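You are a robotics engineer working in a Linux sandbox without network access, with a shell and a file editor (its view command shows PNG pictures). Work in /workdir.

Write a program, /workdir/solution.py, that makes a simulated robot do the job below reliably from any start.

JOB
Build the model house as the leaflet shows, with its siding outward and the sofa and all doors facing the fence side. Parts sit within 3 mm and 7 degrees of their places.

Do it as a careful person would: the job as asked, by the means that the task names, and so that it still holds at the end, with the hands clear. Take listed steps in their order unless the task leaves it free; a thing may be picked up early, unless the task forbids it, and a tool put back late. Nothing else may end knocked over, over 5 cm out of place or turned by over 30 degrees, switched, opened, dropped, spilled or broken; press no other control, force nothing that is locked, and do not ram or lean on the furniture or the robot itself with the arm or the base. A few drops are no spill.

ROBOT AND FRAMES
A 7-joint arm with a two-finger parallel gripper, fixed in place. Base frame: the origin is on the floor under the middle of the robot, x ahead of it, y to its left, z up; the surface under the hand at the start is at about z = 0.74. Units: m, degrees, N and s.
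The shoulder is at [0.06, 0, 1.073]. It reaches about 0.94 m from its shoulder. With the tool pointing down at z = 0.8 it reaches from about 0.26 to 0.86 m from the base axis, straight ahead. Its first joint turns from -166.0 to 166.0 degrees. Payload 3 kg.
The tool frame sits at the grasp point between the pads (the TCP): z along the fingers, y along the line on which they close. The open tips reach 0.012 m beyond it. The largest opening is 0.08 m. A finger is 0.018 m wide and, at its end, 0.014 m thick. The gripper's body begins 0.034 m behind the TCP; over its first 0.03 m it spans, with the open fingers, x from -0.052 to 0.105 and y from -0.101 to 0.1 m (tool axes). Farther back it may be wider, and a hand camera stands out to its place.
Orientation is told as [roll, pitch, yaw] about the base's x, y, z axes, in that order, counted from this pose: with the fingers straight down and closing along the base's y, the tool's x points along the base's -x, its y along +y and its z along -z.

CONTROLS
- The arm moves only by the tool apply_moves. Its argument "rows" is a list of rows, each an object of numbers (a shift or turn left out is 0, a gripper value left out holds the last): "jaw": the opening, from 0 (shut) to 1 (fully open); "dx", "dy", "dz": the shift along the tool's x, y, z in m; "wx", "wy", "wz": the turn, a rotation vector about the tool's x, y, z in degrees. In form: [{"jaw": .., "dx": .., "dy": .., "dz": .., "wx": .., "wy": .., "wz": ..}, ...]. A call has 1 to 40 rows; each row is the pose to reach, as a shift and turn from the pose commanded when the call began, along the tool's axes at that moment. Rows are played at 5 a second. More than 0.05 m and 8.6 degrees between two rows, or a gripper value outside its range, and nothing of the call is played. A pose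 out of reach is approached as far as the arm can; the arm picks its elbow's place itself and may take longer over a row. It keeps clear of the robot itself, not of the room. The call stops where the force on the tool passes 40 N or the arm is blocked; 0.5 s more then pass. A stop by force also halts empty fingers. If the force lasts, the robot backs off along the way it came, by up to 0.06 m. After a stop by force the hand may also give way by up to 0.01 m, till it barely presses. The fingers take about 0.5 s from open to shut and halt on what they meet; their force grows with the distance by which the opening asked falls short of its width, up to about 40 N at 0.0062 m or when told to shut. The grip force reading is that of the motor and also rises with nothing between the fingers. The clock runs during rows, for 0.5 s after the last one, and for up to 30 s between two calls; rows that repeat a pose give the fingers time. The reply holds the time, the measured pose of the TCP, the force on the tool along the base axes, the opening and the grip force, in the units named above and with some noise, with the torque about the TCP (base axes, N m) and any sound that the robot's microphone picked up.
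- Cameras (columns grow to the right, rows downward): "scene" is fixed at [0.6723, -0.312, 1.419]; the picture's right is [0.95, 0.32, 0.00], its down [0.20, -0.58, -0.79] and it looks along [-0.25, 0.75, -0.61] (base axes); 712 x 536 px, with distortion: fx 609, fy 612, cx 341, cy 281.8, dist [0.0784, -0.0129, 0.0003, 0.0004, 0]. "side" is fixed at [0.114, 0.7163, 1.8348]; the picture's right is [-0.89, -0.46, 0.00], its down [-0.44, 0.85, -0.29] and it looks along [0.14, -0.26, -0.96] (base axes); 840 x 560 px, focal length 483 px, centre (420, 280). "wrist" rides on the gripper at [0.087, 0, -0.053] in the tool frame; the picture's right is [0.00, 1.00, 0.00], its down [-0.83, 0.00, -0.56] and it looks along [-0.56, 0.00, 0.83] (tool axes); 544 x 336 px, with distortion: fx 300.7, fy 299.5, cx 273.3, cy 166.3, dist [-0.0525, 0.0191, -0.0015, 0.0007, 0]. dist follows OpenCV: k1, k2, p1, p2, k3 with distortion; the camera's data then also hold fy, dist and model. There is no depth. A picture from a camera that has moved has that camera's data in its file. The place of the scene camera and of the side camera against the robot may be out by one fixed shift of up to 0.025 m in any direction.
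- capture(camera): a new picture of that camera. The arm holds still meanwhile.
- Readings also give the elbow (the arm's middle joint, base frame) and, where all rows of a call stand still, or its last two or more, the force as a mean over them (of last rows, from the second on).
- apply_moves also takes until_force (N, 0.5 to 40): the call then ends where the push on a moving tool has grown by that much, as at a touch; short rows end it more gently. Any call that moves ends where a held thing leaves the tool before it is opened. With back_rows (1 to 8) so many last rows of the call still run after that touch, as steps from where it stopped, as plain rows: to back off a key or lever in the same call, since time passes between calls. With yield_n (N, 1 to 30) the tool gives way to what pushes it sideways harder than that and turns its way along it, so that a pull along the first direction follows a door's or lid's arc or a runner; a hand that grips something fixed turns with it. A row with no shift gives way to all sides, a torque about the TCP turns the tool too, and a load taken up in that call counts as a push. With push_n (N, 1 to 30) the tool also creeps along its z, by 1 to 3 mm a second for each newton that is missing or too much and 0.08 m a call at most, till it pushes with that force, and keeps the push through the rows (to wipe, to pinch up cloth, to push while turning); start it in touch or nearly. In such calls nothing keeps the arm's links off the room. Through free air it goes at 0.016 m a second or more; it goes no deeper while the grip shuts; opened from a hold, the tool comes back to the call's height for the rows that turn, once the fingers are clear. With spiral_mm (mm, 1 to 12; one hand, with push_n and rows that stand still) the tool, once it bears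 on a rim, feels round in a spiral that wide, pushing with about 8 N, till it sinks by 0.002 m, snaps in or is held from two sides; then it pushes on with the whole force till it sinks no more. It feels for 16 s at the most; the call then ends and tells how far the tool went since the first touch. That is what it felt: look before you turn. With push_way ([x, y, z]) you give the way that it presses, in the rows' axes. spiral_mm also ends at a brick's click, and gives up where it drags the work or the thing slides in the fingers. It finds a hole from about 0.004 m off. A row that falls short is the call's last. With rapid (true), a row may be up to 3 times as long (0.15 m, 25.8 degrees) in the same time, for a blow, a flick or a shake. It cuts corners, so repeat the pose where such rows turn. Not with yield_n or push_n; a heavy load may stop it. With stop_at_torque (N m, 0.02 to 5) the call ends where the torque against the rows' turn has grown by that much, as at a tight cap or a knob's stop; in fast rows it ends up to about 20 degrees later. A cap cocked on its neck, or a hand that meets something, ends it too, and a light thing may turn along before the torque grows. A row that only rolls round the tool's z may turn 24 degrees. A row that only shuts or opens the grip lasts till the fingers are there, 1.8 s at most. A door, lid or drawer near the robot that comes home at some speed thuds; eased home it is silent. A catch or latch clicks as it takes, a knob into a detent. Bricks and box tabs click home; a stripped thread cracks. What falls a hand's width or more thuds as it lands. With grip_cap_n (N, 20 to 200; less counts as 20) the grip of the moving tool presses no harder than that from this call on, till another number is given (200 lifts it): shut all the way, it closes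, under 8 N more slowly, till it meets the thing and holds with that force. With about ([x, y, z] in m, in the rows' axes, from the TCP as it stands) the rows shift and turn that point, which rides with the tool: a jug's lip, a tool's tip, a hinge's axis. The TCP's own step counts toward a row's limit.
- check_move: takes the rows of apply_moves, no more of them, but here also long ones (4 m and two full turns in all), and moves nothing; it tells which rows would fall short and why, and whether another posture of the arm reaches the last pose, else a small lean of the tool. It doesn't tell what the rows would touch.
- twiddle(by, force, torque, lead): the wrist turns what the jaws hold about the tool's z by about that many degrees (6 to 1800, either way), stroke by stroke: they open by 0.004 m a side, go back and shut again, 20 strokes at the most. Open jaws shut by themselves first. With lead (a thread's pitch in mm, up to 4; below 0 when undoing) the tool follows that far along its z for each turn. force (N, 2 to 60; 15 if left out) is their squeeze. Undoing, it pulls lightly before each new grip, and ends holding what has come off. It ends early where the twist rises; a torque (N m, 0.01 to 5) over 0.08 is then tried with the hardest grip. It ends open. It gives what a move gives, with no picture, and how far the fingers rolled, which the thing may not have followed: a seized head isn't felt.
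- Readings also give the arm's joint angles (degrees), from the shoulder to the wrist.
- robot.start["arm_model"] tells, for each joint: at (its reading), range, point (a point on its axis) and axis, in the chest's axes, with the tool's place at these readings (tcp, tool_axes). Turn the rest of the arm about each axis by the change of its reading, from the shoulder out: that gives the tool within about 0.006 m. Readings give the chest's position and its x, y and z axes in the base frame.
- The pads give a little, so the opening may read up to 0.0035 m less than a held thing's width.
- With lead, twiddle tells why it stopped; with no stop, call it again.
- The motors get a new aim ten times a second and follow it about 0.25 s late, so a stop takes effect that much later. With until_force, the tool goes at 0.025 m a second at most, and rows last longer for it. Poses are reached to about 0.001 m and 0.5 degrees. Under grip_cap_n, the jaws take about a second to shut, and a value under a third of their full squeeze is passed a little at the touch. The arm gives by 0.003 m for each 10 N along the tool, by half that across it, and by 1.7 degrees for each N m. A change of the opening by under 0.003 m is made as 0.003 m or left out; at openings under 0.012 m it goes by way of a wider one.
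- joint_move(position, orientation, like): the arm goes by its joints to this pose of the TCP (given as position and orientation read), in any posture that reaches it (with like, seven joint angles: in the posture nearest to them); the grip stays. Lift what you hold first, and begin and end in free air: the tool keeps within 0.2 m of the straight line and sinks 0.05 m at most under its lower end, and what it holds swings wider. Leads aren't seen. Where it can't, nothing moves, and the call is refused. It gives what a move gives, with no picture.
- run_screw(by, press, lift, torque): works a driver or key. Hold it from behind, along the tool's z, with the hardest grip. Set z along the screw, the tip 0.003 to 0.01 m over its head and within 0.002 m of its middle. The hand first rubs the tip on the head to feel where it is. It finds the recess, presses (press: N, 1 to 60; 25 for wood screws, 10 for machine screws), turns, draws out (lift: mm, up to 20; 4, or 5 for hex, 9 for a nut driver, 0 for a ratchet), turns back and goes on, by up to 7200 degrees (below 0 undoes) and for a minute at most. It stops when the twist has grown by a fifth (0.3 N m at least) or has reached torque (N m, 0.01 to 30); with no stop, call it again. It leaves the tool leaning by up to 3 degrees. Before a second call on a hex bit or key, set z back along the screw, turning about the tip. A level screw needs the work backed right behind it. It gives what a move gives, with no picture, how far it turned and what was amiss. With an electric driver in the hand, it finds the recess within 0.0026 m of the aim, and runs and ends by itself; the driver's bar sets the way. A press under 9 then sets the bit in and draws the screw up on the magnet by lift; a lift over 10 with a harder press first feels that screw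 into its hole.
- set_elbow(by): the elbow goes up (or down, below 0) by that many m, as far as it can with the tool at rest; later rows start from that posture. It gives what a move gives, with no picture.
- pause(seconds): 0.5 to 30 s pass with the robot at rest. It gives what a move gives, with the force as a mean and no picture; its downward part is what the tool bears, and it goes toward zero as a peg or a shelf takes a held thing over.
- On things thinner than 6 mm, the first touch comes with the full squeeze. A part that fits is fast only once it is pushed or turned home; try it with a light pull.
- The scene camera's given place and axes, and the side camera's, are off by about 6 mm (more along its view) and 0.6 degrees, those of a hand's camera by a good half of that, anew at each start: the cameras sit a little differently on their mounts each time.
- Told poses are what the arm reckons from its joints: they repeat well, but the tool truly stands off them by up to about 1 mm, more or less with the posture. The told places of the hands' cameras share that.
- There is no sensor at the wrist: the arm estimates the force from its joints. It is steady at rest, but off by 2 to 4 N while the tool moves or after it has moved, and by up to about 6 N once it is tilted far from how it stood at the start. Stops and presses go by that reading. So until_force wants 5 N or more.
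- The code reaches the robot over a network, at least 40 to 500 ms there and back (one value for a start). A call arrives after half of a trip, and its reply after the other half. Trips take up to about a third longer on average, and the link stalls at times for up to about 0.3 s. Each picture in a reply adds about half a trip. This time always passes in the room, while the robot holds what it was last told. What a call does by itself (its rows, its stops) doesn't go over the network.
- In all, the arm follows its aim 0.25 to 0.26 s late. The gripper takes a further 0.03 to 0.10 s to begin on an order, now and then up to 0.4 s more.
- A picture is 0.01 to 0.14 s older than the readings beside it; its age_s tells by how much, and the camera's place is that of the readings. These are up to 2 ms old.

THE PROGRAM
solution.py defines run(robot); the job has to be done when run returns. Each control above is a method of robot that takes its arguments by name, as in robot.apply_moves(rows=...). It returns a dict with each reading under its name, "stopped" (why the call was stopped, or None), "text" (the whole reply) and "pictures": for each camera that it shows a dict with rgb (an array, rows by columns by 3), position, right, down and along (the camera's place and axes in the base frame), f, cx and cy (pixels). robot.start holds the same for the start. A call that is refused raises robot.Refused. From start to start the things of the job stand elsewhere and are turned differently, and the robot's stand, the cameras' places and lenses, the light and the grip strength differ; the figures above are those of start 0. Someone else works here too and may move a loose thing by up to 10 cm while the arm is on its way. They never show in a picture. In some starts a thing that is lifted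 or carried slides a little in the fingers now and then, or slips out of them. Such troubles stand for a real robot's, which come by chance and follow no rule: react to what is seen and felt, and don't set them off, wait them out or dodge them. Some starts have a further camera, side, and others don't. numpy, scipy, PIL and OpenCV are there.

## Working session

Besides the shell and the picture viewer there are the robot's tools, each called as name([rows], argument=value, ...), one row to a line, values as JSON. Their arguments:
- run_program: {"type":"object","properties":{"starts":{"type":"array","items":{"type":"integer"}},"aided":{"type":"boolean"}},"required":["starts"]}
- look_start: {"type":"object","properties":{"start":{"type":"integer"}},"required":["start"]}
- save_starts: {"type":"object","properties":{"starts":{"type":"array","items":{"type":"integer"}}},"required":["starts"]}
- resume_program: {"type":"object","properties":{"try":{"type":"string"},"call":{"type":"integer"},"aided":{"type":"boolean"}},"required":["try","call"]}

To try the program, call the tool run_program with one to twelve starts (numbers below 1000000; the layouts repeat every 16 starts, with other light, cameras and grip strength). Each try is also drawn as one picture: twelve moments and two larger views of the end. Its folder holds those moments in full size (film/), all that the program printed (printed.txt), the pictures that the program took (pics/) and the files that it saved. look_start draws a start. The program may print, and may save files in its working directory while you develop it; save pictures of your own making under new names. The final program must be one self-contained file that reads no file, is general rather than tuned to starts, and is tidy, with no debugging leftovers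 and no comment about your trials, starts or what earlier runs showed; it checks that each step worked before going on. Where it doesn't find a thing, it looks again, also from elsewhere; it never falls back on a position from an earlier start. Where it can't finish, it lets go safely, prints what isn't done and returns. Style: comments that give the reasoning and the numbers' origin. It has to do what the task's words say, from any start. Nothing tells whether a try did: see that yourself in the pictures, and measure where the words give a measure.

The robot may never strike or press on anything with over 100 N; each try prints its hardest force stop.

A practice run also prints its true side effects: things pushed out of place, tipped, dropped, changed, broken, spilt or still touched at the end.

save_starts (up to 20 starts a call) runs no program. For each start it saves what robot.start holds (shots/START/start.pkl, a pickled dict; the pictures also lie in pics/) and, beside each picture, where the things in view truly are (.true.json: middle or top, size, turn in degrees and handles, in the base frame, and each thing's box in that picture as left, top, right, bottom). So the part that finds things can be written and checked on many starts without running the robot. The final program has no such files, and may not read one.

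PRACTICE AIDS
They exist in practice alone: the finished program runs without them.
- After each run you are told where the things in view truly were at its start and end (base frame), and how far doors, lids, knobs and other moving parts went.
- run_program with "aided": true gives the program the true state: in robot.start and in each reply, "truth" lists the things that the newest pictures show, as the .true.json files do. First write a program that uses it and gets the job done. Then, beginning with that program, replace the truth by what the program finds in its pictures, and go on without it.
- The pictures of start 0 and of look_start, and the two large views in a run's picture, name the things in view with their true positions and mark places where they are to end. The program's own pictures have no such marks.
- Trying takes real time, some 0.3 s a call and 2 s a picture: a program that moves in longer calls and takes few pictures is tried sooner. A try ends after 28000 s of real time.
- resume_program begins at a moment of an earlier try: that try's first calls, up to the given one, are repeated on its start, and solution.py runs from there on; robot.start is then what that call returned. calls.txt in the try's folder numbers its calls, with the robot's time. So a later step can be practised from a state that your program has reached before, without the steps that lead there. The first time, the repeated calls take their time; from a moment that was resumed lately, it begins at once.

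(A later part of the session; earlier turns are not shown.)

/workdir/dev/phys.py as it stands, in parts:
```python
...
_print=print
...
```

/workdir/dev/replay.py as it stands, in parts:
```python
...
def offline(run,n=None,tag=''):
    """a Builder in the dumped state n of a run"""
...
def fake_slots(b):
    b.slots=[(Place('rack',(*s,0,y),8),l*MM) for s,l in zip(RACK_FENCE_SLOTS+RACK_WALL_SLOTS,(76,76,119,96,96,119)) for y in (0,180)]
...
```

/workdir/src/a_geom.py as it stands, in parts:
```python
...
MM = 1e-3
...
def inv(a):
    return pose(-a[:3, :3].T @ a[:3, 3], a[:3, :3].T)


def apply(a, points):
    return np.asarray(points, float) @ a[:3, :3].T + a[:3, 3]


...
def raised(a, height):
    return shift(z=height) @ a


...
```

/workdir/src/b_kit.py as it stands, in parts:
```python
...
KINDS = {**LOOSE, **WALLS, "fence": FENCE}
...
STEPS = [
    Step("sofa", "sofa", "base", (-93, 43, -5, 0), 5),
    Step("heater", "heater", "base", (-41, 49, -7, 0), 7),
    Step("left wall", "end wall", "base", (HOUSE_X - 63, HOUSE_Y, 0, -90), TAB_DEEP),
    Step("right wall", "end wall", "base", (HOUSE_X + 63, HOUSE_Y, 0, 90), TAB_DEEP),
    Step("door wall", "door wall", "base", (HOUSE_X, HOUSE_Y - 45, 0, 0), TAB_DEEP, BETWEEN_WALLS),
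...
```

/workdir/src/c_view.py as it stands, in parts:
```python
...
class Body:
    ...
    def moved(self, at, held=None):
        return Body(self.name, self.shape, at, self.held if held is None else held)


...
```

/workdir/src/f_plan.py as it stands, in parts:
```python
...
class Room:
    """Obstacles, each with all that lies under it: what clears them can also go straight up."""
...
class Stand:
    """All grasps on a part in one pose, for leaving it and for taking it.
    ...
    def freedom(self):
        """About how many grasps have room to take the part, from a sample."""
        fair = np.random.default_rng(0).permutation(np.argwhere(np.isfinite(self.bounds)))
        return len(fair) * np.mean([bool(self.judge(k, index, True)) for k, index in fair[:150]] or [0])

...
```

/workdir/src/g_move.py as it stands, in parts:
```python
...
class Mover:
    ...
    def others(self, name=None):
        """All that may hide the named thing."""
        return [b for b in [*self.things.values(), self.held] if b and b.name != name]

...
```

View /workdir/runs/030_start226/film.png

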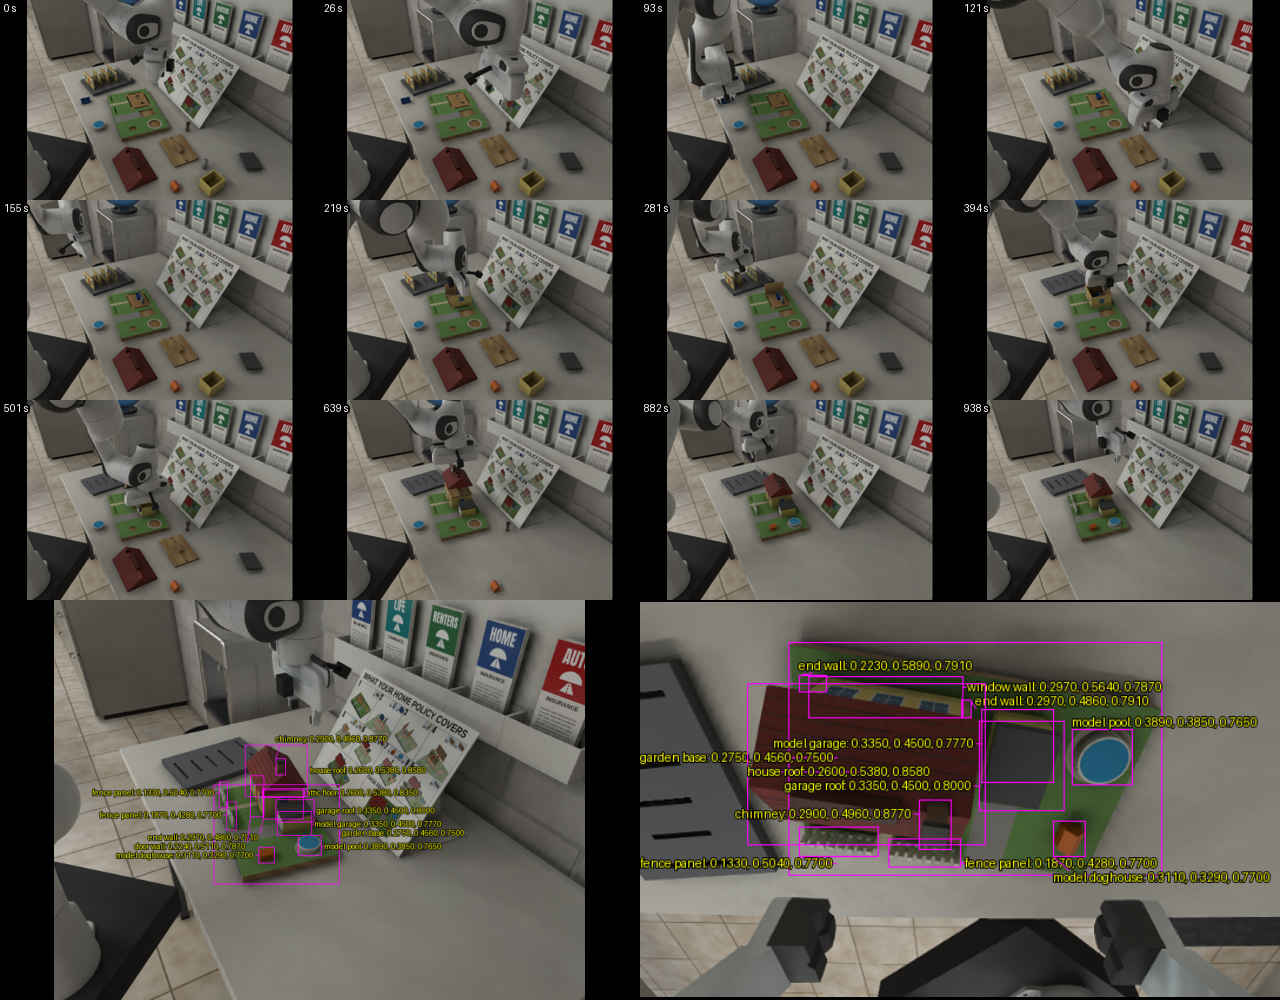

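```bash
cd /workdir && cat src/f_plan.py src/i_a_push.py
```

```text
# ---------------------------------------------------------------- planning grasps

def skin(corners, step):
    """Points about a step apart (mm in, m out) on the faces of a convex solid."""
    points = []
    for a, b, c in corners[ConvexHull(corners).simplices]:
        n = int(max(np.linalg.norm([a - b, b - c, c - a], axis=1)) / step) + 1
        points += [a + (b - a) * i / n + (c - a) * j / n for i in range(n + 1) for j in range(n + 1 - i)]
    _, first = np.unique(np.round(np.array(points) / step), axis=0, return_index=True)
    return np.r_[corners, np.array(points)[first]] * MM


@functools.cache
def skin_of(shape):
    return np.concatenate([skin(corners / MM, 5) for corners in shape.corners])


# The hand in tool axes, from its data and side views: body, plug, camera, its bracket and the
# last link with its handle. A finger has a straight tip, 17 mm long, and a slanting shank.
HAND = np.concatenate([
    skin(np.r_[box(36, 202, (-35, -34)), box(64, 206, (-105, -95))], 8),
    skin(box((-53, -20), 36, (-100, -44)), 8), skin(box((72, 106), 40, (-75, -36)), 8),
    skin(box((20, 85), 30, (-100, -58)), 12), skin(drum(190, -150, -108, 16), 20)])
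HAND_CORNERS = HAND[ConvexHull(HAND).vertices]
FINGER_SKIN = np.r_[skin(box(18, (0, 14.2), (-5, 12)), 3),
                    skin(np.r_[box(18, (0, 16), (-7, -6)), box(21, (0, 27), (-34, -19))], 4)]
PAD_SPOTS = np.array([(x, 0, z) for x in np.arange(-7.5, 8) for z in range(-4, 12)])   # one for each square mm
MARGINS = (-7, -5, -2, 0, 2, 5, 9)   # mm by which a grasp may lie inside the edge of a face
WRIST_RADIUS = 0.062
STANDOFF = 0.06   # this far above a grasp, the part is in the middle of the hand camera's picture
BACK = 0.025      # and this far back from it, the pads are off the part


def finger_points(opening):
    one = FINGER_SKIN + opening / 2 * Y
    return np.r_[one, one * [1, -1, 1]]


def backed(tool, distance=BACK):
    """The tool drawn back from a grasp: as straight up as its pads can slide along the part."""
    return pose(distance * unit(Z - tool[2, 1] * tool[:3, 1])) @ tool


class Room:
    """Obstacles, each with all that lies under it: what clears them can also go straight up."""

    def __init__(self, bodies, floor):
        solids = [(planes @ inv(body.at), apply(body.at, corners))
                  for body in bodies for planes, corners in zip(body.shape.solids, body.shape.corners)]
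        self.floor = floor
        self.planes = [planes[planes[:, 2] > -0.5] for planes, _ in solids]
        self.lows = np.reshape([corners.min(0) - Z for _, corners in solids], (-1, 3))
        self.highs = np.reshape([corners.max(0) for _, corners in solids], (-1, 3))

    def gap(self, points, enough):
        """The least distance (a lower bound) of the points from the obstacles, up to enough."""
        axes = np.ascontiguousarray(points.T)
        low, high = axes.min(1), axes.max(1)
        least = min(enough, low[2] - self.floor)
        for k in np.flatnonzero(np.maximum(low - self.highs, self.lows - high).max(1) < least):
            near = ((axes < self.highs[k, :, None] + least) & (axes > self.lows[k, :, None] - least)).all(0)
            if near.any():
                least = min(least, outside(self.planes[k], points[near]).min())
        return least

    def hand_gap(self, tool, wrist, hinge, enough):
        """The same for the hand without its fingers, and for the wrist."""
        wrist = wrist + np.outer([-0.05, 0, 0.05], hinge)
        return min(self.gap(apply(tool, HAND), enough), self.gap(wrist, enough + WRIST_RADIUS) - WRIST_RADIUS)

    def passes(self, tools, load, margin):
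        """Whether the arm reaches all these poses with room round the hand and its load."""
        angles, wrists, hinges = reach_for(np.array(tools))
        return joint_room(angles).min() > 0 and all(
            min(self.gap(apply(tool, load), margin), self.hand_gap(tool, wrist, hinge, margin)) > 0.99 * margin
            for tool, wrist, hinge in zip(tools, wrists, hinges))


class Grasp:
    """The tool's pose in a part's frame, the width between the pads, the area (square mm)
    that a pad covers, and how poor a hold it is. For a pinch askew, also the Grasp that it tends to."""

    def __init__(self, tool, width, area, cost, square=None):
        self.tool, self.width, self.area, self.cost, self.square = tool, width, area, cost, square or self


def grasps_across(shape, corners, k):
    """The grasps that close along one axis of a box, every 10 degrees round that axis (in mm)."""
    low, high = corners.min(0), corners.max(0)
    middle, half, closing = (low + high) / 2, (high - low) / 2, np.eye(3)[k]
    face = [n for n in range(3) if n != k]
    # A face narrower than the pad is held as well as it can be once the pad covers it.
    full = np.prod(np.minimum(2 * half[face], 16))
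    for angle in range(0, 360, 10):
        along = apply(turn(closing, angle), -np.eye(3)[face[1]])
        axes = np.c_[np.cross(closing, along), closing, along]
        marks, deepest = [[middle[n]] for n in range(3)], np.full(3, np.nan)
        for n in face:
            marks[n] += [middle[n] + s * (half[n] - d) for s in (-1, 1) for d in MARGINS if d < half[n]]
            if abs(along[n]) > 0.6 and half[n] < 6:
                # A part that lies flat is taken with the fingertips 1.4 mm off what it lies on.
                floor = (shape.high if along[n] > 0 else shape.low)[n] / MM
                deepest[n] = floor - np.sign(along[n]) * (np.abs(axes[n]) @ (9, 0, 12) + 1.4)
                marks[n] += [deepest[n], deepest[n] - np.sign(along[n])]
        for point in itertools.product(*marks):
            pad = PAD_SPOTS @ axes.T + point
            on = (np.abs(pad - middle) <= half + 0.01).all(1)
            if on.sum() < (8 if (point == deepest).any() else 0.4 * full):
                continue
            # A narrow face under the pads' back edge alone gets wedged there.
            if PAD_SPOTS[on, 2].max() < 9:
                continue
            # Off-centre holds let the part's weight and the push of seating it turn it.
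            lever = pad[on].mean(0) - shape.middle / MM
            cost = (4 * max(0, 1 - on.sum() / full) + 20 / on.sum() + 0.03 * np.linalg.norm(lever[:2])
                    + 0.03 * abs(PAD_SPOTS[on, 0].mean()) + 0.008 * half[k])
            yield pose(np.multiply(point, MM), axes), 2 * half[k] * MM, on.sum(), cost


@functools.cache
def grasps_of(shape):
    out = []
    for corners, axes in shape.grips:
        for axis in axes:
            for tool, width, *rest in grasps_across(shape, corners, "xyz".index(axis)):
                behind = ((tool[:3, 3] - shape.hull) @ tool[:3, 2]).max()
                if (shape.clearance(apply(tool, finger_points(width + 1 * MM))).min() > 0
                        and (behind < 0.030 or shape.clearance(apply(tool, HAND[::3])).min() > 4 * MM)):
                    out += [Grasp(tool @ turn(Z, flip), width, *rest) for flip in (0, 180)]
    return out, np.array([g.tool for g in out]), np.array([g.cost for g in out])


@functools.cache
def pinches_of(shape):
    """Grasps turned askew at random. They are good enough to lift a part that leans, but not to place it."""
    dice, out = np.random.default_rng(0), []
    spots = np.array([(x, 0, z) for x in (-7, 0, 7) for z in range(-12, 13)]) * MM
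    for grasp in dice.choice(grasps_of(shape)[0], 20000):
        # What is narrower than a pad gets squared as the jaws close; what is wider may creep out.
        wide = max(1, grasp.width / (18 * MM))
        slant = dice.uniform(-1, 1, 3) * (0.8, 0, 0.35) / wide ** 0.5
        tool = grasp.tool @ shift(z=4 * MM) @ from_step(np.r_[0, 0, 0, slant]) @ shift(z=-4 * MM)
        # How far out from the middle each pad first meets the part, and where.
        eyes, ends = apply(tool, [10 * Y, -10 * Y]), apply(tool, [spots - 0.05 * Y, spots + 0.05 * Y])
        outs = np.array([10 - 10.05 * shape.first_hit(eye, end) for eye, end in zip(eyes, ends)])
        width, depths = outs.max(1).sum(), spots[(outs + 0.01 * spots[:, 2]).argmax(1), 2]
        bite = (outs.min(0) > -0.049).sum() * 5
        if bite >= 60 and -3 * MM < depths.min() < 9 * MM and grasp.width - MM < width < FULL_OPENING - 5 * MM:
            cost = grasp.cost + 8 * np.linalg.norm(slant) * wide + 200 / bite
            out.append(Grasp(tool @ shift(y=-np.diff(outs.max(1))[0] / 2), width, 0, cost, grasp))
    return out, np.array([g.tool for g in out]), np.array([g.cost for g in out])


@functools.cache
def rests_of(shape):
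    """The ways to leave a part over a spot of the table: (pose, pose that it settles in, how unwelcome).

    Over a broad side it may also be let go with a lean, and fall the rest of the way.
    """
    hulls = [ConvexHull(corners) for corners in shape.corners]
    centre = np.average([(h.min_bound + h.max_bound) / 2 for h in hulls], 0, [h.volume for h in hulls])

    def lying(rot):
        points = apply(rot, shape.hull - centre)
        return shift(z=-points[:, 2].min()) @ rot @ pose(-centre)

    def height(rot):
        return apply(lying(rot), centre)[2]

    def tipping(rot, give):
        """The lean that it stands, on those points that come within some mm of the table."""
        points = apply(lying(rot), shape.hull)
        foot = points[points[:, 2] < give * MM, :2]
        return np.degrees(np.arctan2(min(foot.max(0).min(), -foot.min(0).max()), height(rot)))

    sides = [side for side in SIDES_UP if tipping(side, 2) > 2.5]
    out = [(lying(side), lying(side), 1.5 + 10 / max(tipping(side, 0.1), 2)) for side in sides]
    for side, axis in itertools.product(sides, (X, -X, Y, -Y)):
        # It falls back as long as leaning it further would still raise its centre of weight.
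        limit = next(a for a in range(5, 180) if height(turn(axis, a + 1) @ side) < height(turn(axis, a) @ side))
        # Leans serve on the way up: from upside down to a side, and from there to upright, if it is squat.
        if side[2, 2] > 0.5:
            leans = (10, 20, limit) if tipping(side, 0.1) > 15 else ()
        else:
            leans = (30,) if (turn(axis, 90) @ side)[2, 2] < -0.5 and limit > 15 else ()
        out += [(lying(turn(axis, lean) @ side), lying(side), 1.5 + 10 / (limit - lean) + lean / 10)
                for lean in {min(lean, limit - 7) for lean in leans}]
    ups = [min(tuple(np.round(rest[2, :3] @ like[:3, :3], 2) + 0.0) for like in shape.likes) for rest, _, _ in out]
    return list(dict(zip(ups, out)).values())


class Hold:
    """A way to have a grasp on a part that lies somewhere: in which of its like poses, and how wide."""

    def __init__(self, like, opening, cost):
        self.like, self.opening, self.cost = like, opening, cost


class Leg:
    """One carry: from a start to an end, with one grasp."""

    def __init__(self, start, end, index):
        self.start, self.index, self.grasp = start.body, index, start.grasps[index]
        self.take = start.hold(index, True)
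        self.cost = self.grasp.cost + self.take.cost + end.hold(index, False).cost


class Stand:
    """All grasps on a part in one pose, for leaving it and for taking it.

    Their costs start as cheap lower bounds, and are made true on demand. Those that
    are like one of the failed tool poses (to about 15 mm and 15 degrees) cost more.
    """

    def __init__(self, body, room, in_slot=False, choice=grasps_of, failed=()):
        self.body, self.room, self.judged = body, room, {}
        self.grasps, tools, self.grasp_costs = choice(body.shape)
        # The play of a slot lets the jaws take a part 5 degrees aslant, which gains 2 cm of reach.
        slants = [shift(z=-TAB_DEEP / 2 * MM) @ turn(X, a) @ shift(z=TAB_DEEP / 2 * MM) for a in (-5, 5) if in_slot]
        self.likes = [slant @ like for slant in [np.eye(4), *slants] for like in body.shape.likes]
        tools = body.at @ np.array(self.likes)[:, None] @ tools
        lean = np.degrees(np.arccos(np.clip(-tools[..., 2, 2], -1, 1)))
        fair = lean < 82
        tools, lean = tools[fair], lean[fair]
        hand = (tools[:, 2, :3] @ HAND_CORNERS.T).min(1) + tools[:, 2, 3] - room.floor
        tips = tools[:, 2, 3] - np.abs(tools[:, 2, :3]) @ (9 * MM, 0, 12 * MM) - room.floor
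        clear = (hand > 4 * MM) & (tips > 1 * MM)
        fair[fair], tools, lean = clear, tools[clear], lean[clear]
        angles = reach_for(tools)[0]
        joints = np.minimum(joint_room(angles), joint_room(reach_for(raised(tools, 1.5 * STANDOFF))[0]))
        self.strain = np.full(fair.shape, np.inf, np.float32)
        self.strain[fair] = np.where(joints > 3, lean / 30 + (lean / 40) ** 2 + 0.002 * np.abs(angles[:, 6])
                                     + np.maximum(0, 20 / np.maximum(joints, 3) - 1) / 2, np.inf)
        self.strain[len(body.shape.likes):] += 2
        for tool in failed:
            self.strain[fair] += 8 * np.exp(-(((tools - tool) * (2.7, 2.7, 2.7, 67)) ** 2).sum((1, 2)))
        cramp = np.zeros(fair.shape, np.float32)
        cramp[fair] = np.maximum(0, 15 * MM / hand[clear] - 1) + np.maximum(0, 5 * MM / tips[clear] - 2)
        self.bounds = self.strain + cramp
        self.costs = {taking: self.bounds.min(0) for taking in (False, True)}

    def judge(self, k, index, taking):
        grasp, shape = self.grasps[index], self.body.shape
        tool = self.body.at @ self.likes[k] @ grasp.tool
        ends = [tool, backed(tool)] if abs(tool[2, 1]) > 0.1 else [tool]
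        hand = best = None
        for spare in (7 * MM, 4 * MM, 2 * MM) if taking else (3 * MM, 2 * MM):
            # Openings under 12 mm are made by way of a wider one.
            opening = float(np.clip(grasp.width + 2 * spare, 12.5 * MM, FULL_OPENING))
            points = finger_points(opening)
            gap = min(self.room.gap(apply(end, points), 2.5 * MM) for end in ends)
            if gap > 1 * MM:
                hand = hand or min(self.room.hand_gap(end, *reach_for(end)[1:], 15 * MM) for end in ends)
                if hand < 4 * MM:
                    return None
                # The fingers must also get past the part itself on their way down or up.
                way = [tool, backed(tool, 0.008), backed(tool), raised(backed(tool), 0.02)]
                own = shape.clearance(np.concatenate([apply(inv(self.body.at) @ p, points) for p in way])).min()
                cost = 5 * MM / gap - 2 + max(0, (5 if taking else 3) * MM / max(own, 1e-6) - 1)
                if own > 0.9 * MM and (best is None or cost < best[0]):
                    best = cost, opening
                if cost < 0.01:
                    break
        return best and Hold(self.likes[k], best[1], best[0] + self.strain[k, index] + 15 * MM / hand - 1)

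    def hold(self, index, taking):
        """The best Hold for one grasp, or None."""
        if (index, taking) not in self.judged:
            best = None
            for k in np.argsort(self.bounds[:, index]):
                if self.bounds[k, index] >= (best.cost - 0.05 if best else np.inf):
                    break
                hold = self.judge(k, index, taking)
                if hold and (best is None or hold.cost < best.cost):
                    best = hold
            self.judged[index, taking] = best
            self.costs[taking][index] = best.cost if best else np.inf
        return self.judged[index, taking]

    def freedom(self):
        """About how many grasps have room to take the part, from a sample."""
        fair = np.random.default_rng(0).permutation(np.argwhere(np.isfinite(self.bounds)))
        return len(fair) * np.mean([bool(self.judge(k, index, True)) for k, index in fair[:150]] or [0])

    def bounds_to(self, end):
        return self.grasp_costs + self.costs[True] + end.costs[False]

    def carry_to(self, end, start_first=False):
        """The cheapest Leg to another Stand, or None. The more cramped one is best judged first."""
        bounds, best = self.bounds_to(end), None
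        ends = [(self, True), (end, False)][::1 if start_first else -1]
        for tried, index in enumerate(np.argsort(bounds)):
            # The longer the search has lasted, the less a small gain is worth.
            if bounds[index] >= (best.cost - 0.1 - 0.004 * tried if best else np.inf):
                break
            if all(stand.hold(index, taking) for stand, taking in ends):
                best = min(filter(None, (best, Leg(self, end, index))), key=lambda leg: leg.cost)
        return best


def cheapest_way(stops, tolls):
    """From the first stop to the second, by way of any others: (cost, first Leg, where that ends).

    A stop is the Stand in which the part is left, and the one in which it is taken again.
    The shortest way by lower bounds is made true leg by leg, till it holds.
    """
    ends, starts = zip(*stops)
    bounds = {start: [start.bounds_to(end).min() for end in ends] for start in set(starts)}
    weights, legs = np.array([bounds[start] for start in starts]), {}
    while True:
        costs, before = dijkstra(np.where(np.isfinite(weights), weights + tolls, 0), indices=0,
                                 return_predecessors=True)
        if np.isinf(costs[1]):
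            return None
        way = [1]
        while way[0] != 0:
            way.insert(0, before[way[0]])
        untried = [pair for pair in zip(way, way[1:]) if pair not in legs]
        if not untried:
            return costs[1], legs[0, way[1]], way[1]
        a, b = untried[0] if untried[0][0] == 0 else untried[-1]
        legs[a, b] = starts[a].carry_to(ends[b], start_first=a == 0)
        for i, j in [(a, k) for k in range(len(stops))] + [(k, b) for k in range(len(stops))]:
            if (i, j) not in legs:
                weights[i, j] = starts[i].bounds_to(ends[j]).min()
        weights[a, b] = legs[a, b].cost if legs[a, b] else np.inf
# ---------------------------------------------------------------- pushing

# N. A touch is the least that the force reading tells; much more turns a wall in the fingers.
TOUCH, PUSH = 5, 10
SHUT = finger_points(0)
SKIM = 1.2 * MM    # the fingertips' height as they push: a fence that lies flat is 4.5 mm high
RUN_UP = 4 * MM    # and how far from the part they come down
# Where they meet it, along and across the push, as shares of its half size. On top comes last,
# since the tips hold no better than the table does, and so it follows only part of the way.
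BEHIND, ON_TOP = [(-1, 0), (-1, -0.6), (-1, 0.6)], [(-0.5, 0), (0, 0), (0.5, 0)]
FARTHEST = 0.86    # beyond this, the hand has to lean so far for a fence that it may meet the house
PULL = 0.035       # the job lets other things end up to 5 cm out of place


def skimming_poses():
    """The tool with its shut tips on the origin, for a push along x: first upright and square to it."""
    leans = [(0, 0)] + list(itertools.product((12, 24, 34, 44), range(0, 360, 45)))
    for (lean, toward), twist in sorted(itertools.product(leans, range(0, 360, 15)),
                                        key=lambda pair: pair[0][0] + abs(wrap(pair[1], 90))):
        tool = turn(apply(turn(Z, toward), X), lean) @ turn(Z, twist) @ DOWN
        tips = apply(tool, SHUT)
        tips = tips[tips[:, 2] < tips[:, 2].min() + 3 * MM]
        tool = pose(-np.r_[tips[:, :2].mean(0), tips[:, 2].min()]) @ tool
        if apply(tool, HAND_CORNERS)[:, 2].min() > -0.02:
            yield tool


SKIMMING = list(skimming_poses())


class Pusher(Tracker):
    """Slides things to a better place where no grasp is to be had."""

    def __init__(self, robot):
        super().__init__(robot)
        self.pulled = False

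    def pull_rack(self):
        """By the part that stands in it, draws the rack nearer, once, if its fences are at the end of the reach."""
        rack, start = self.things["rack"], self.arm.aim
        ways = [(SHOULDER - b.at[:3, 3]) * [1, 1, 0] for b in self.things.values() if self.carriers[b.name] == "rack"]
        way = max(ways, key=np.linalg.norm, default=0 * X)
        if self.pulled or np.linalg.norm(way) < FARTHEST:
            return
        room = Room([b for b in self.things.values() if self.stand_under(b.name) != "rack"], self.table - 1)
        for aside in (0, 20, -20, 40, -40):
            move = pose(PULL * apply(turn(Z, aside), unit(way)))
            if room.passes([move @ start], apply(inv(start) @ rack.at, skin_of(RACK)), 5 * MM):
                self.arm.go([move @ start], row=4.5 * MM, until_force=BUMP)
                self.follow(rack.moved(pose((self.arm.aim - start)[:3, 3]) @ rack.at))
                self.pulled = True
                return

    def floors_under(self, points, name):
        """The height of whatever is at these spots, but for the named thing."""
        eye, ends = points.mean(0) + 100 * Z, points * [1, 1, 0]   # so far up that its sight lines are upright
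        return eye[2] * (1 - cast(eye, ends, [*self.others(name), self.top])[0])

    def slides(self, part, room, way):
        """The poses in which a part can come to rest as it slides along a way, each with its distance."""
        points, corners = apply(raised(part.at, 2 * MM), skin_of(part.shape)), apply(part.at, part.shape.hull)
        touching, level = room.gap(points, 1.5 * MM) - 0.5 * MM, levelled(part)
        for far in np.arange(1, 25) * 0.01:
            floors = self.floors_under(far * way + corners + 0.2 * (corners - corners.mean(0)), part.name)
            if room.gap(points + far * way, 1.5 * MM) < touching or floors.min() < self.table - 2 * MM:
                return
            # Over one level, with some to spare, it falls flat. One that leans may also go on leaning.
            if np.ptp(floors) < 2 * MM:
                drop = apply(level, part.shape.hull)[:, 2].min() - floors.max()
                yield far, part.moved(pose(far * way - drop * Z) @ level)
            elif apart(level, part.at)[1] > 3:
                yield far, part.moved(pose(far * way) @ part.at)

    def skims(self, room, tool):
        """Whether the hand has room there, and to go up from there."""
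        tools = [raised(tool, 2 * MM), raised(tool, STANDOFF)]
        return room.passes(tools[:1], SHUT, 3 * MM) and room.passes(tools, HAND_CORNERS, 6 * MM)

    def strokes(self, part, room, way, contact):
        """The poses that the tool can start from; first those that are upright and square."""
        frame = pose(apply(part.at, part.shape.middle) * [1, 1, 0], np.c_[way, np.cross(Z, way), Z])
        outline = apply(inv(frame) @ part.at, skin_of(part.shape))
        spot = outline.max(0) * (*contact, 0)
        top = outline[np.linalg.norm((outline - spot)[:, :2], axis=1).argsort()[:8], 2].max()
        for tool in SKIMMING:
            if contact in ON_TOP:
                tool = pose(spot + top * Z) @ tool
            else:
                tool = pose(spot + (outline[:, 2].min() + SKIM) * Z) @ tool
                tips = apply(tool, SHUT)
                gaps = outline[:, None] - tips[tips[:, 2] < outline[:, 2].max()]
                tool = shift(gaps[np.abs(gaps[..., 1]) < RUN_UP, 0].min() - RUN_UP) @ tool
            if self.skims(room, frame @ tool):
                yield frame @ tool

    def plan_push(self, part):
        """For the push after which most grasps have room: the tool's first pose, its shift, and if it is on top."""
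        room = self.room(part.name)
        side = min(part.at[:3, :3].T, key=lambda axis: abs(axis[2])) * [1, 1, 0]
        ways = {angle: unit(apply(turn(Z, angle), side)) for angle in range(0, 360, 15)}
        # A short push, and one square on a side, keep their course best.
        goals = [(Stand(end, room).freedom() / (1 + far / 0.1 + abs(wrap(angle, 90)) / 30), angle, far + RUN_UP)
                 for angle in ways for far, end in list(self.slides(part, room, ways[angle]))[::-2]]
        starts = functools.cache(lambda angle, contact: list(self.strokes(part, room, ways[angle], contact)))
        for contact, (merit, angle, far) in itertools.product(BEHIND + ON_TOP, sorted(goals, reverse=True)):
            for first in starts(angle, contact) if merit else ():
                if all(self.skims(room, pose(gone * ways[angle]) @ first) for gone in np.arange(far, 0, -0.01)):
                    return first, far * ways[angle], contact in ON_TOP
        return None

    def push_clear(self, part, first, move, on_top):
        """The shut fingertips feel their way down. Then they skim the floor, or press lightly on the part."""
        self.travel(raised(first, 0.03), 0)
        self.arm.go([raised(first, -4 * MM)], row=3 * MM, until_force=TOUCH)
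        start = raised(self.arm.aim, -SKIM if on_top else SKIM)
        self.arm.go([start])
        self.arm.go([pose(move) @ start], row=4.5 * MM, until_force=BUMP if on_top else PUSH)
        self.follow(part.moved(pose((self.arm.aim - start)[:3, 3]) @ part.at))
        self.lose(part.name)
        off = raised(self.arm.aim, RUN_UP) if on_top else pose(-RUN_UP * unit(move)) @ self.arm.aim
        self.arm.go([off, raised(off, STANDOFF)])
```

```bash
cd /workdir && cat src/h_track.py src/g_move.py; cat dev/room.py
```

```text
# ---------------------------------------------------------------- keeping track

# Leeways for a fit, in mm along and degrees about the axes of the base frame or, in hand, of the tool.
LEVEL = (3, 3, 0.5, 0.1, 0.1, 1)
PLAY = (0.5, 0.5, 0.1, 0.1, 0.1, 0.4)
IN_RACK = (2, 2, 0.3, 0.7, 0.7, 1)
IN_HAND = (0.7, 0.15, 0.3, 0.3, 0.8, 0.3)
SLIPPED = (0.4, 0.15, 0.6, 0.3, 1, 0.3)
SEATED = (1, 1, 1.5, 1, 1, 2)
MOVED = 0.13   # the job says by up to 10 cm


def levelled(part):
    """A part's pose, turned about its middle onto the side that is nearest to the bottom."""
    axes, middle = part.at[:3, :3].T, pose(apply(part.at, part.shape.middle))
    up = max([*axes, *-axes], key=lambda axis: axis[2])
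    return middle @ turn(np.cross(up, Z), np.degrees(np.arccos(min(up[2], 1)))) @ inv(middle) @ part.at


class Tracker(Surveyor):
    """Measures the things again as the work goes on, and finds those that have strayed."""

    def __init__(self, robot):
        super().__init__(robot)
        self.used = {"base": "base", "rack": "rack"}   # the thing that each step has chosen, by name
        self.just_found = None   # a thing that was seen from all sides a moment ago
        self.failed = []         # the tool's poses where a grasp didn't work

    def spot(self, place):
        """The level frame of a Place."""
        return (self.things[self.used[place.carrier]] if place.carrier else self.top).at @ place.at

    def goal(self, place):
        return self.spot(place) @ place.rest

    def sits(self, part, place):
        """Within the job's 3 mm and 7 degrees, and with no corner left up on a rim (5 mm at least)."""
        goal, shape = self.goal(place), part.shape
        off = misplacement(shape, part.at, goal)
        moves = (apply(off, [shape.middle, *shape.hull]) - [shape.middle, *shape.hull]) @ goal[:3, :3].T
        return np.linalg.norm(moves[0]) < 3 * MM and apart(off, np.eye(4))[1] < 7 and np.abs(moves[:, 2]).max() < 3 * MM

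    def stand_under(self, name):
        return self.stand_under(self.carriers[name]) if self.carriers[name] else name

    def stand_of(self, part, choice=grasps_of):
        return Stand(part, self.room(part.name), self.carriers[part.name] == "rack", choice, self.failed)

    def lose(self, name):
        self.lost[name] = self.things.pop(name)

    def look_round(self, point, distance, dip):
        views = [self.look_at(point, distance, dip, bearing(point) + aside + np.array([0, 25, -25]))
                 for aside in (-80, 0, 80, 160)]
        # Where there is no room to look from any side, a look from where the hand is has to do.
        return [view for view in views if view] or [self.arm.look()]

    def see_stand(self, views, name):
        """Measures the base or the rack anew. Where it has been moved, the hand goes to look for it."""
        def on_it(body):
            return not body.held and self.stand_under(body.name) == name

        old, others = self.standing(self.things[name]), self.others(name)
        body, _ = self.sight.fit(views, old, others, LEVEL)
        found = self.sight.judge(views, body, others)
        if found.merit > LIKELY or found.edges > 0.6 or not self.sight.shows(views, old, others):
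            return self.follow(body)
        # Close over the house, the little of the base that shows lies in shadow; the parts on it tell more.
        riders = (self.sight.judge(views, b, self.others(b.name)) for b in others if on_it(b))
        if name == self.just_found or any(rider.edges > 0.6 for rider in riders):
            return None
        views = self.look_round(apply(old.at, old.shape.middle), 0.42, 72)
        others = [b for b in others if not on_it(b)]
        starts = turned_about_middle(old.shape, old.at, Z, range(-60, 61, 3))
        self.follow(self.standing(self.sight.locate(views, old, others, starts, MOVED)[0].body))
        body, _ = self.sight.fit(views, self.things[name], self.others(name), LEVEL)
        if self.sight.judge(views, body, self.others(name)).merit < LIKELY:
            self.follow(old)
            raise Trouble(f"the {name} wasn't found")
        self.just_found = name
        return self.follow(body)

    def see_carrier(self, views, name):
        """Measures what stands on the table under the named thing, then that thing itself."""
        self.see_stand(views, self.stand_under(name))
        if self.carriers[name]:
            self.follow(self.sight.fit(views, self.things[name], self.others(name), PLAY, (3, 2))[0])

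    def see_part(self, views, name):
        """A Finding of a part about where it was."""
        part = self.things[name]
        if self.carriers[name]:
            return self.sight.locate(views, part, self.others(name), [part.at], 5 * MM, IN_RACK)[0]
        near = turned_about_middle(part.shape, part.at, Z, (-8, -4, 0, 4, 8) if part.shape.period else [0])
        return self.sight.locate(views, part, self.others(name), near, 8 * MM)[0]

    def see_held(self, view, blocked):
        """Measures how the part sits in the fingers.

        The picture tells little along the line of sight, but a part's weight or a push
        can only slide it up or down the pads, and turn it. That is rare, so it has to be
        plain in the picture; a little less so once the part has been blocked on its way.
        """
        held, others = self.held, self.others(self.held.name)
        up = unit(self.arm.at[2, :3] * [1, 0, 1])
        _, points, pixels, normals = self.sight.outline(view, held, others)

        def slid_by(height):
            starts = [pose(height * up) @ turn(Y, angle) @ held.at for angle in range(-12, 13, 3)]
            return self.sight.locate([view], held, others, starts, 4 * MM, SLIPPED, (up, 0.1 * np.cross(Y, up)), 1)[0]

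        def plain(found):
            if held.shape in WALLS.values():   # seen edge on it hardly seems to move, but its edges are sharp
                return found.support > 1.3 * stayed.support + 10
            move = self.sight.in_camera(view, found.body) @ inv(self.sight.in_camera(view, held))
            # Close up, rounded edges are 2 or 3 pixels off their model anyway.
            moved = np.abs(dot(view.pixels(apply(move, points))[0] - pixels, normals)) > 4
            return moved.sum() > 0.15 * len(moved) and found.support > (1.3 if blocked else 2) * stayed.support + 10

        stayed = self.sight.judge([view], self.sight.fit([view], held, others, IN_HAND, (4, 2))[0], others)
        slid = filter(plain, map(slid_by, (-7 * MM, 0, 7 * MM)))
        self.held = max([stayed, *slid], key=lambda found: found.support).body

    def side_view(self, name, tool):
        """A picture across the hand camera's view at a grasp, where thin parts stand edge on."""
        part = self.things[name]
        middle, distance = apply(part.at, part.shape.middle), 0.17 + part.shape.radius

        def hidden(heading):
            eye = (aimed(middle, heading, 52, distance) @ TOLD_MOUNT)[:3, 3]
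            return cast(eye, middle[None], self.others(name))[0][0] < 0.95

        view = self.look_at(middle, distance, 52, sorted(yaw_of(tool) + np.array([90, -90, 50, -50]), key=hidden))
        return [view] if view else []

    def open_to(self, views, name):
        """Whether a built part can be judged. One under a floor or a roof is hidden, and also held down."""
        part, others = self.things[name], self.others(name)
        top = apply(part.at, [part.shape.high * Z])
        return cast(top[0] + Z, top, others)[0][0] == 1 and self.sight.shows(views, part, others)

    def seen_at(self, views, name, place):
        """Whether the pictures show a part in its place, rather than partly or wholly up on the rim."""
        part, starts = self.things[name], []
        for axis, long in zip(part.at[:3, :2].T, (part.shape.high - part.shape.low)[1::-1]):
            tilt = min(10, np.degrees(place.entry / long))
            starts += turned_about_middle(part.shape, raised(part.at, place.entry / 2), axis, (-tilt, tilt))
        found = [self.sight.locate(views, part, self.others(name), [start], 5 * MM, SEATED, keep=1)[0]
                 for start in [part.at, raised(part.at, place.entry), *starts]]
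        # It was felt to go in, which settles a near tie.
        best = max(found, key=lambda f: f.merit + LEAD / 2 * self.sits(f.body, place))
        return best.merit > 0.9 * LIKELY and self.sits(best.body, place)

    def find_again(self, name, home):
        """Looks for a lost part: round where it was last, then all over the table."""
        old = self.lost[name]

        def trace(views, centre, span, hints):
            ground = Ground([*self.others(), self.top], centre, span, self.table)
            hints = [*hints, *(self.goal(place) for place in [home] + [slot for slot, _ in self.slots])]
            return self.sight.trace(views, old, self.others(), ground, hints, max(home.entry, TAB_DEEP * MM))

        for aside in (None, 0, 30):
            if aside is None:
                centre, span = np.r_[apply(old.at, old.shape.middle)[:2], self.table + 0.03], 0.2
                views = self.look_round(centre, 0.33, 68)
            else:
                centre, span = self.top.at[:3, 3], 0.7
                self.scan(aside)
                views, self.views = self.views + self.look_round(self.things["base"].at[:3, 3], 0.36, 68), []
            for stand in ("base", "rack"):
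                self.see_stand(views, stand)
            found = trace(views, centre, span, [old.at])
            middle = apply(found.body.at, old.shape.middle)
            views = self.look_round(middle, 0.17 + old.shape.radius, 58) if found.merit > 0.5 * LIKELY else []
            found = trace(views, middle, old.shape.radius + 0.03, [found.body.at]) if views else found
            if views and found.merit > LIKELY:
                del self.lost[name]
                self.just_found = name
                in_rack = any(self.sits(found.body, slot) for slot, _ in self.slots)
                return self.put(self.settled(found.body), "rack" if in_rack else None)
        raise Trouble(f"the {name} wasn't found")

    def settled(self, part):
        """A part that seems to lie level on the table, the base or the rack is taken to do so exactly."""
        level = levelled(part)
        floors = [self.table, self.things["base"].at[2, 3], self.things["rack"].at[2, 3]]
        gap = min(apply(level, part.shape.hull)[:, 2].min() - floors, key=abs)
        return part.moved(raised(level, -gap)) if abs(gap) < 2 * MM and apart(level, part.at)[1] < 3 else part
# ---------------------------------------------------------------- moving among the things

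TABLE = 0.74          # roughly; it is measured on the base
CLEAR = 0.02          # kept round the hand and its load on the way
TIGHT = (12 * MM, 7 * MM, 3.5 * MM)   # and what has to do where there is no such way
BUMP = 15             # N; the force reading drifts by up to 6 N as the tool turns
TALLEST = {"thing": 0.30, "part": 0.09, "loose part": 0.06}   # leaflet, wall in the rack, roof


class Mover:
    """Knows what lies where, and moves the hand among it."""

    def __init__(self, robot):
        self.arm, self.sight = Arm(robot), Tracer()
        self.things, self.carriers = {}, {}
        self.table, self.top = TABLE, None
        self.unknown = TALLEST["thing"]   # up to this height something unknown may stand anywhere
        self.held = None
        self.lost = {}   # parts that aren't where they were, at their last known poses

    def put(self, body, carrier=None):
        self.things[body.name], self.carriers[body.name] = body, carrier

    def follow(self, body):
        """Takes a new pose of a known thing; what it carries moves along."""
        move = body.at @ inv(self.things[body.name].at)
        self.things[body.name] = body
        for rider in list(self.things.values()):
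            if self.carriers[rider.name] == body.name:
                self.follow(rider.moved(move @ rider.at))

    def others(self, name=None):
        """All that may hide the named thing."""
        return [b for b in [*self.things.values(), self.held] if b and b.name != name]

    def room(self, without=None, unknown=0.0):
        return Room([b for b in self.things.values() if b.name != without], self.table + unknown)

    def load(self, opening):
        points = finger_points(max(opening or 0, self.arm.width))
        return np.r_[points, apply(self.held.at, skin_of(self.held.shape))] if self.held else points

    def margin(self):
        """A lost part may lie on top of anything."""
        return TALLEST["loose part"] if self.lost else CLEAR

    def way_to(self, target, opening, margin):
        """Up, across and down, no higher than the things in between require; None if there is none."""
        room, load, start = self.room(unknown=self.unknown), self.load(opening), self.arm.aim
        for level in np.arange(min(start[2, 3], target[2, 3]), self.table + 0.45, 0.015):
            path = swing(*(raised(p, max(0, level - p[2, 3])) for p in (start, target)))
            if room.passes(path, load, margin):
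                return [*path, target]
        return None

    def go_straight(self, target, opening):
        """Tells whether it got there. Where the way is tight, as by the wall, the hand creeps and feels."""
        path = self.way_to(target, opening, self.margin())
        if path:
            return self.arm.go(path, opening)
        path = next(filter(None, (self.way_to(target, opening, margin) for margin in TIGHT)), None)
        return path and self.arm.go(path, opening, row=0.01, until_force=BUMP)

    def high_over(self, tool):
        """The tool upright and above everything, drawn in to where the arm has room all round."""
        offset = tool[:3, 3] - SHOULDER
        point = SHOULDER + offset * min(1, 0.6 / np.linalg.norm(offset))
        point[2] = self.table + TALLEST["thing"] + 0.1
        return with_stance(point, (np.clip(stance(tool)[0], -100, 190), 0, 0))

    def travel(self, target, opening=None):
        """Where the straight way fails, the arm goes by its joints, high above everything."""
        self.arm.raise_elbow()
        if self.go_straight(target, opening):
            return
        high = self.high_over(self.arm.aim)
        if not self.go_straight(high, None):
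            self.arm.go([raised(self.arm.aim, (high - self.arm.aim)[2, 3])])
        if not (self.arm.jump(self.high_over(target)) and self.go_straight(target, opening)):
            raise Trouble("the arm can't get there")

    def look_at(self, target, distance, dip, headings):
        """A picture of a point, from the first of these headings that the arm has room for."""
        room, load = self.room(unknown=self.unknown), self.load(FULL_OPENING)
        for farther, steeper in ((0, 0), (0, 8), (0, -8), (0.04, 0), (0.04, 16), (0.04, -16), (0.1, 0), (0.1, 25), (0.1, -25)):
            for heading in headings:
                tool = aimed(target, heading, dip + steeper, distance + farther)
                if joint_room(reach_for(tool)[0]) > 8 and room.passes([tool], load, self.margin()):
                    self.travel(tool, None if self.held else FULL_OPENING)
                    return self.arm.look()
        return None
"""room.py RUN:n ...: what make_room would do in a dumped state"""
import sys; A=sys.argv[1:]; sys.argv=['x']; __name__='m'
exec(open('/workdir/dev/pv.py').read().replace("_N=__name__","_N='m'"))
out=[]
for a in A:
    run,n=a.split(':'); b=offline(run,int(n),'room'); fake_slots(b); step=[s for s in STEPS if s.name in b.used and s.name not in b.d['done']][-1]; part=b.things[b.used[step.name]]
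    def say(*x): _print(a,part.name,*x,'%.0fs'%(time.time()-t)); raise Home
    b.take=lambda leg,*p: say('take',leg.start.name,'c%.1f w%.0f'%(leg.cost,leg.grasp.width/MM),'PINCH'*(leg.grasp.square is not leg.grasp))
    b.push_clear=lambda part,first,move,top: say('push',np.round(move@b.things['base'].at[:3,:3]/MM),top,np.round(stance(first)))
    out.append(sketch(list(b.things.values()),apply(part.at,part.shape.middle),yaw_of(b.top.at),part.name,text=a,size=330,span=0.25,dip=70)); t=time.time()
    try: b.make_room(part,step.place)
    except Home: pass
    except Trouble as e: _print(a,e,'%.0fs'%(time.time()-t))
tile(out,4)
```

```bash
cd /workdir && cat dev/why.py dev/pv.py | head -80; ls runs/029_start219/st | sed -n 1,100p | tr '\n' ' '; cat > /tmp/r1.py <<'E'
import sys; sys.argv=['x']; __name__='m'
exec(open('/workdir/dev/pv.py').read().replace("_N=__name__","_N='m'"))
b=offline('029_start219',58,'room'); fake_slots(b)
step=[s for s in STEPS if s.name in b.used and s.name not in b.d['done']][-1]; part=b.things[b.used[step.name]]
rk=b.things['rack'].at
for n,t in b.things.items():
    if np.linalg.norm(t.at[:3,3]-part.at[:3,3])<0.25:
        r=inv(rk)@t.at; _print(n,b.carriers[n],np.round(r[:3,3]/MM,1),np.round(r[:3,2],3),np.round(r[:3,1],3))
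room=Room([x for x in b.others(part.name) if x.shape not in KINDS.values()],b.table)
s=Stand(part,room); _print(np.isfinite(s.bounds).sum(), s.freedom())
_print('bottom above rack top',(apply(inv(rk)@part.at,part.shape.hull)[:,2].min())/MM)
for dz in (0,0.3,0.6,1):
    s=Stand(part.moved(raised(part.at,dz*MM)),room); _print(dz,np.isfinite(s.bounds).sum(), s.freedom())
E
python /tmp/r1.py
```

```text
"""why(b, name): which tests kill the grasps on a part"""
exec(open('/workdir/dev/replay.py').read())
import collections
def why(b,name):
    part=b.things[name]; room=b.room(name); S=Stand(part,room); C=collections.Counter(); best={}
    ks,idx=np.nonzero(np.isfinite(S.bounds)); print('grasps',S.bounds.size,'pass cheap',len(ks))
    sel=np.random.default_rng(0).permutation(len(ks))[:1500]
    for k,i in zip(ks[sel],idx[sel]):
        g=S.grasps[i]; tool=part.at@part.shape.likes[k]@g.tool; pts=finger_points(float(np.clip(g.width+4*MM,12.5*MM,FULL_OPENING)))
        fg=room.gap(apply(tool,pts),0.02); hg=room.hand_gap(tool,*reach_for(tool)[1:],0.02)
        who=min(b.others(name),key=lambda o:Room([o],0).hand_gap(tool,*reach_for(tool)[1:],0.05)).name if hg<4*MM else ''
        whof=min(b.others(name),key=lambda o:Room([o],0).gap(apply(tool,pts),0.05)).name if fg<1*MM else ''
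        key=('fingers:'+whof if whof else 'hand:'+who if who else 'ok' if S.judge(k,i,True) else 'own'); C[key]+=1
        best[key]=max(best.get(key,-9),round((fg if whof else hg)/MM,1))
    print(dict(C),best)
def plan_view(b,out='/tmp/a.png',res=0.002):
    im=np.full((400,650,3),255,np.uint8); T=inv(b.top.at); px=lambda P:np.c_[325+apply(T,P)[:,0]/res,190-apply(T,P)[:,1]/res].astype(np.int32)
    for o in [b.top,*b.things.values()]:
        for c in o.shape.corners: cv2.polylines(im,[cv2.convexHull(px(apply(o.at,c)))],True,(0,0,0),1)
    cv2.circle(im,tuple(px([SHOULDER])[0]),8,(0,0,255),-1); return im
"""pv.py cols case ... : sketches of bench landings -> /tmp/a.png"""
import sys; _A=sys.argv[1:]; sys.argv=['x']; _N=__name__; __name__='m'
exec(open('/workdir/dev/phys.py').read())
def sketch(bodies,centre,yaw,name,size=290,span=0.17,dip=55,hand=None,text=''):
    cam=inv(pose(centre)@turn(Z,yaw)@turn(X,-90-dip)); im=np.full((size,size,3),235,np.uint8); zb=np.full((size,size),9.0); k=size/2/span
    items=[(apply(o.at,c),(0,200,255) if o.name==name else (90,170,90) if o.name=='base' else (130,130,130) if o.name=='rack' else (250,250,250) if o.name=='leaflet' else (200,160,130)) for o in bodies if o.name!='surroundings' for c in o.shape.corners]
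    if hand:
        t,w=hand; items+=[(apply(t,c*MM),(80,80,220)) for c in(np.r_[box(36,202,(-35,-34)),box(64,206,(-60,-55))],box((72,106),40,(-75,-36)))]+[(apply(t@f.at,c),(40,40,160)) for f in fingers(w) for c in f.shape.corners]
    yy,xx=np.indices((size,size))
    for P,col in items:
        Q=apply(cam,P); h=ConvexHull(Q)
        for tri,eq in zip(h.simplices,h.equations):
            if eq[2]>-1e-3: continue
            m=np.zeros((size,size),np.uint8); cv2.fillConvexPoly(m,np.round((Q[tri,:2]*k+size/2)*16).astype(np.int32),1,shift=4); m=m>0
            z=-(eq[0]*(xx[m]-size/2)/k+eq[1]*(yy[m]-size/2)/k+eq[3])/eq[2]; z=np.clip(z,Q[tri,2].min(),Q[tri,2].max()); up=z<zb[m]; idx=(yy[m][up],xx[m][up]); zb[idx]=z[up]; im[idx]=np.array(col)*(0.45+0.55*max(0,eq[:3]@unit((0.35,-0.6,-0.7))))
    cv2.putText(im,text,(3,14),0,0.45,(0,0,200),1); return im
def case_sketch(k,c,**o):
    b,run,step,rng=state(c['seed'],c['kinds']); B=[x.moved(c['poses'].get(x.name,x.at)) for x in b.things.values()]; p=[x for x in B if x.name==c['name']][0]
    return sketch(B,apply(p.at,p.shape.middle),yaw_of(b.things['base'].at)+15,p.name,text='%s %.0f'%(k,np.degrees(np.arccos(min(1,abs(p.at[2,1]))))),**o)
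def film(b,name,count=12,t0=0,t1=1,yaw=15,**o):
    F=b.W.film; F=F[int(t0*len(F)):int(t1*len(F))]; B={**b.lost,**b.things,**({b.held.name:b.held} if b.held else {})}; out=[]
    for i in np.linspace(0,len(F)-1,count).astype(int):
        t,w,P=F[i]; out.append(sketch([x.moved(P.get(n,x.at)) for n,x in B.items()],F[0][2][name][:3,3]+0.02*Z,yaw_of(B['base'].at)+yaw,name,hand=(t,w),text=str(i),**o))
    return out
if _N=='__main__':
    C=all_cases(); tile([case_sketch(k,C[k],size=240) for k in _A[1:]],int(_A[0]))
009_trace.pkl 018_do_left_wall.pkl 018_room.pkl 018_trace.pkl 023_part.pkl 031_trace.pkl 040_do_left_wall.pkl 040_room.pkl 040_trace.pkl 049_trace.pkl 058_do_left_wall.pkl 058_room.pkl 058_trace.pkl 067_trace.pkl 076_trace.pkl 086_do_left_wall.pkl 086_room.pkl 095_trace.pkl 104_do_left_wall.pkl 104_room.pkl 104_trace.pkl 109_part.pkl 116_held.pkl 124_placed.pkl 124_room.pkl 128_part.pkl 135_held.pkl 143_placed.pkl 143_room.pkl 148_part.pkl 155_held.pkl 163_placed.pkl 168_part.pkl 175_held.pkl 183_placed.pkl 187_part.pkl 195_held.pkl 203_do_left_wall.pkl 203_placed.pkl 212_end.pkl rack None [0. 0. 0.] [-0. -0.  1.] [ 0.  1. -0.]
fence 1 rack [-46.3 134.5   0. ] [-0. -0.  1.] [-0.03  1.   -0.  ]
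fence 2 rack [ 43.9 136.3  -0. ] [-0. -0.  1.] [-0.  1. -0.]
wall 1 rack [  1.9 -66.9   0. ] [-0. -0.  1.] [-0.016  1.    -0.   ]
wall 4 rack [-0.  68.3  0. ] [-0. -0.  1.] [-0.016  1.    -0.   ]
sofa base [209.9   4.9  -4.1] [-0.005  0.002  1.   ] [ 0.151  0.988 -0.001]
wall 3 None [-0.2 22.2 -1.4] [-0.003 -0.177  0.984] [-0.012  0.984  0.177]
wall 2 None [-18.5 -50.9   1.3] [ 0.119  0.993 -0.01 ] [ 0.004 -0.011 -1.   ]
459 0.0
bottom above rack top -2.5841639112242194
0 459 0.0
0.3 459 0.0
0.6 460 0.0
1 460 0.0
```

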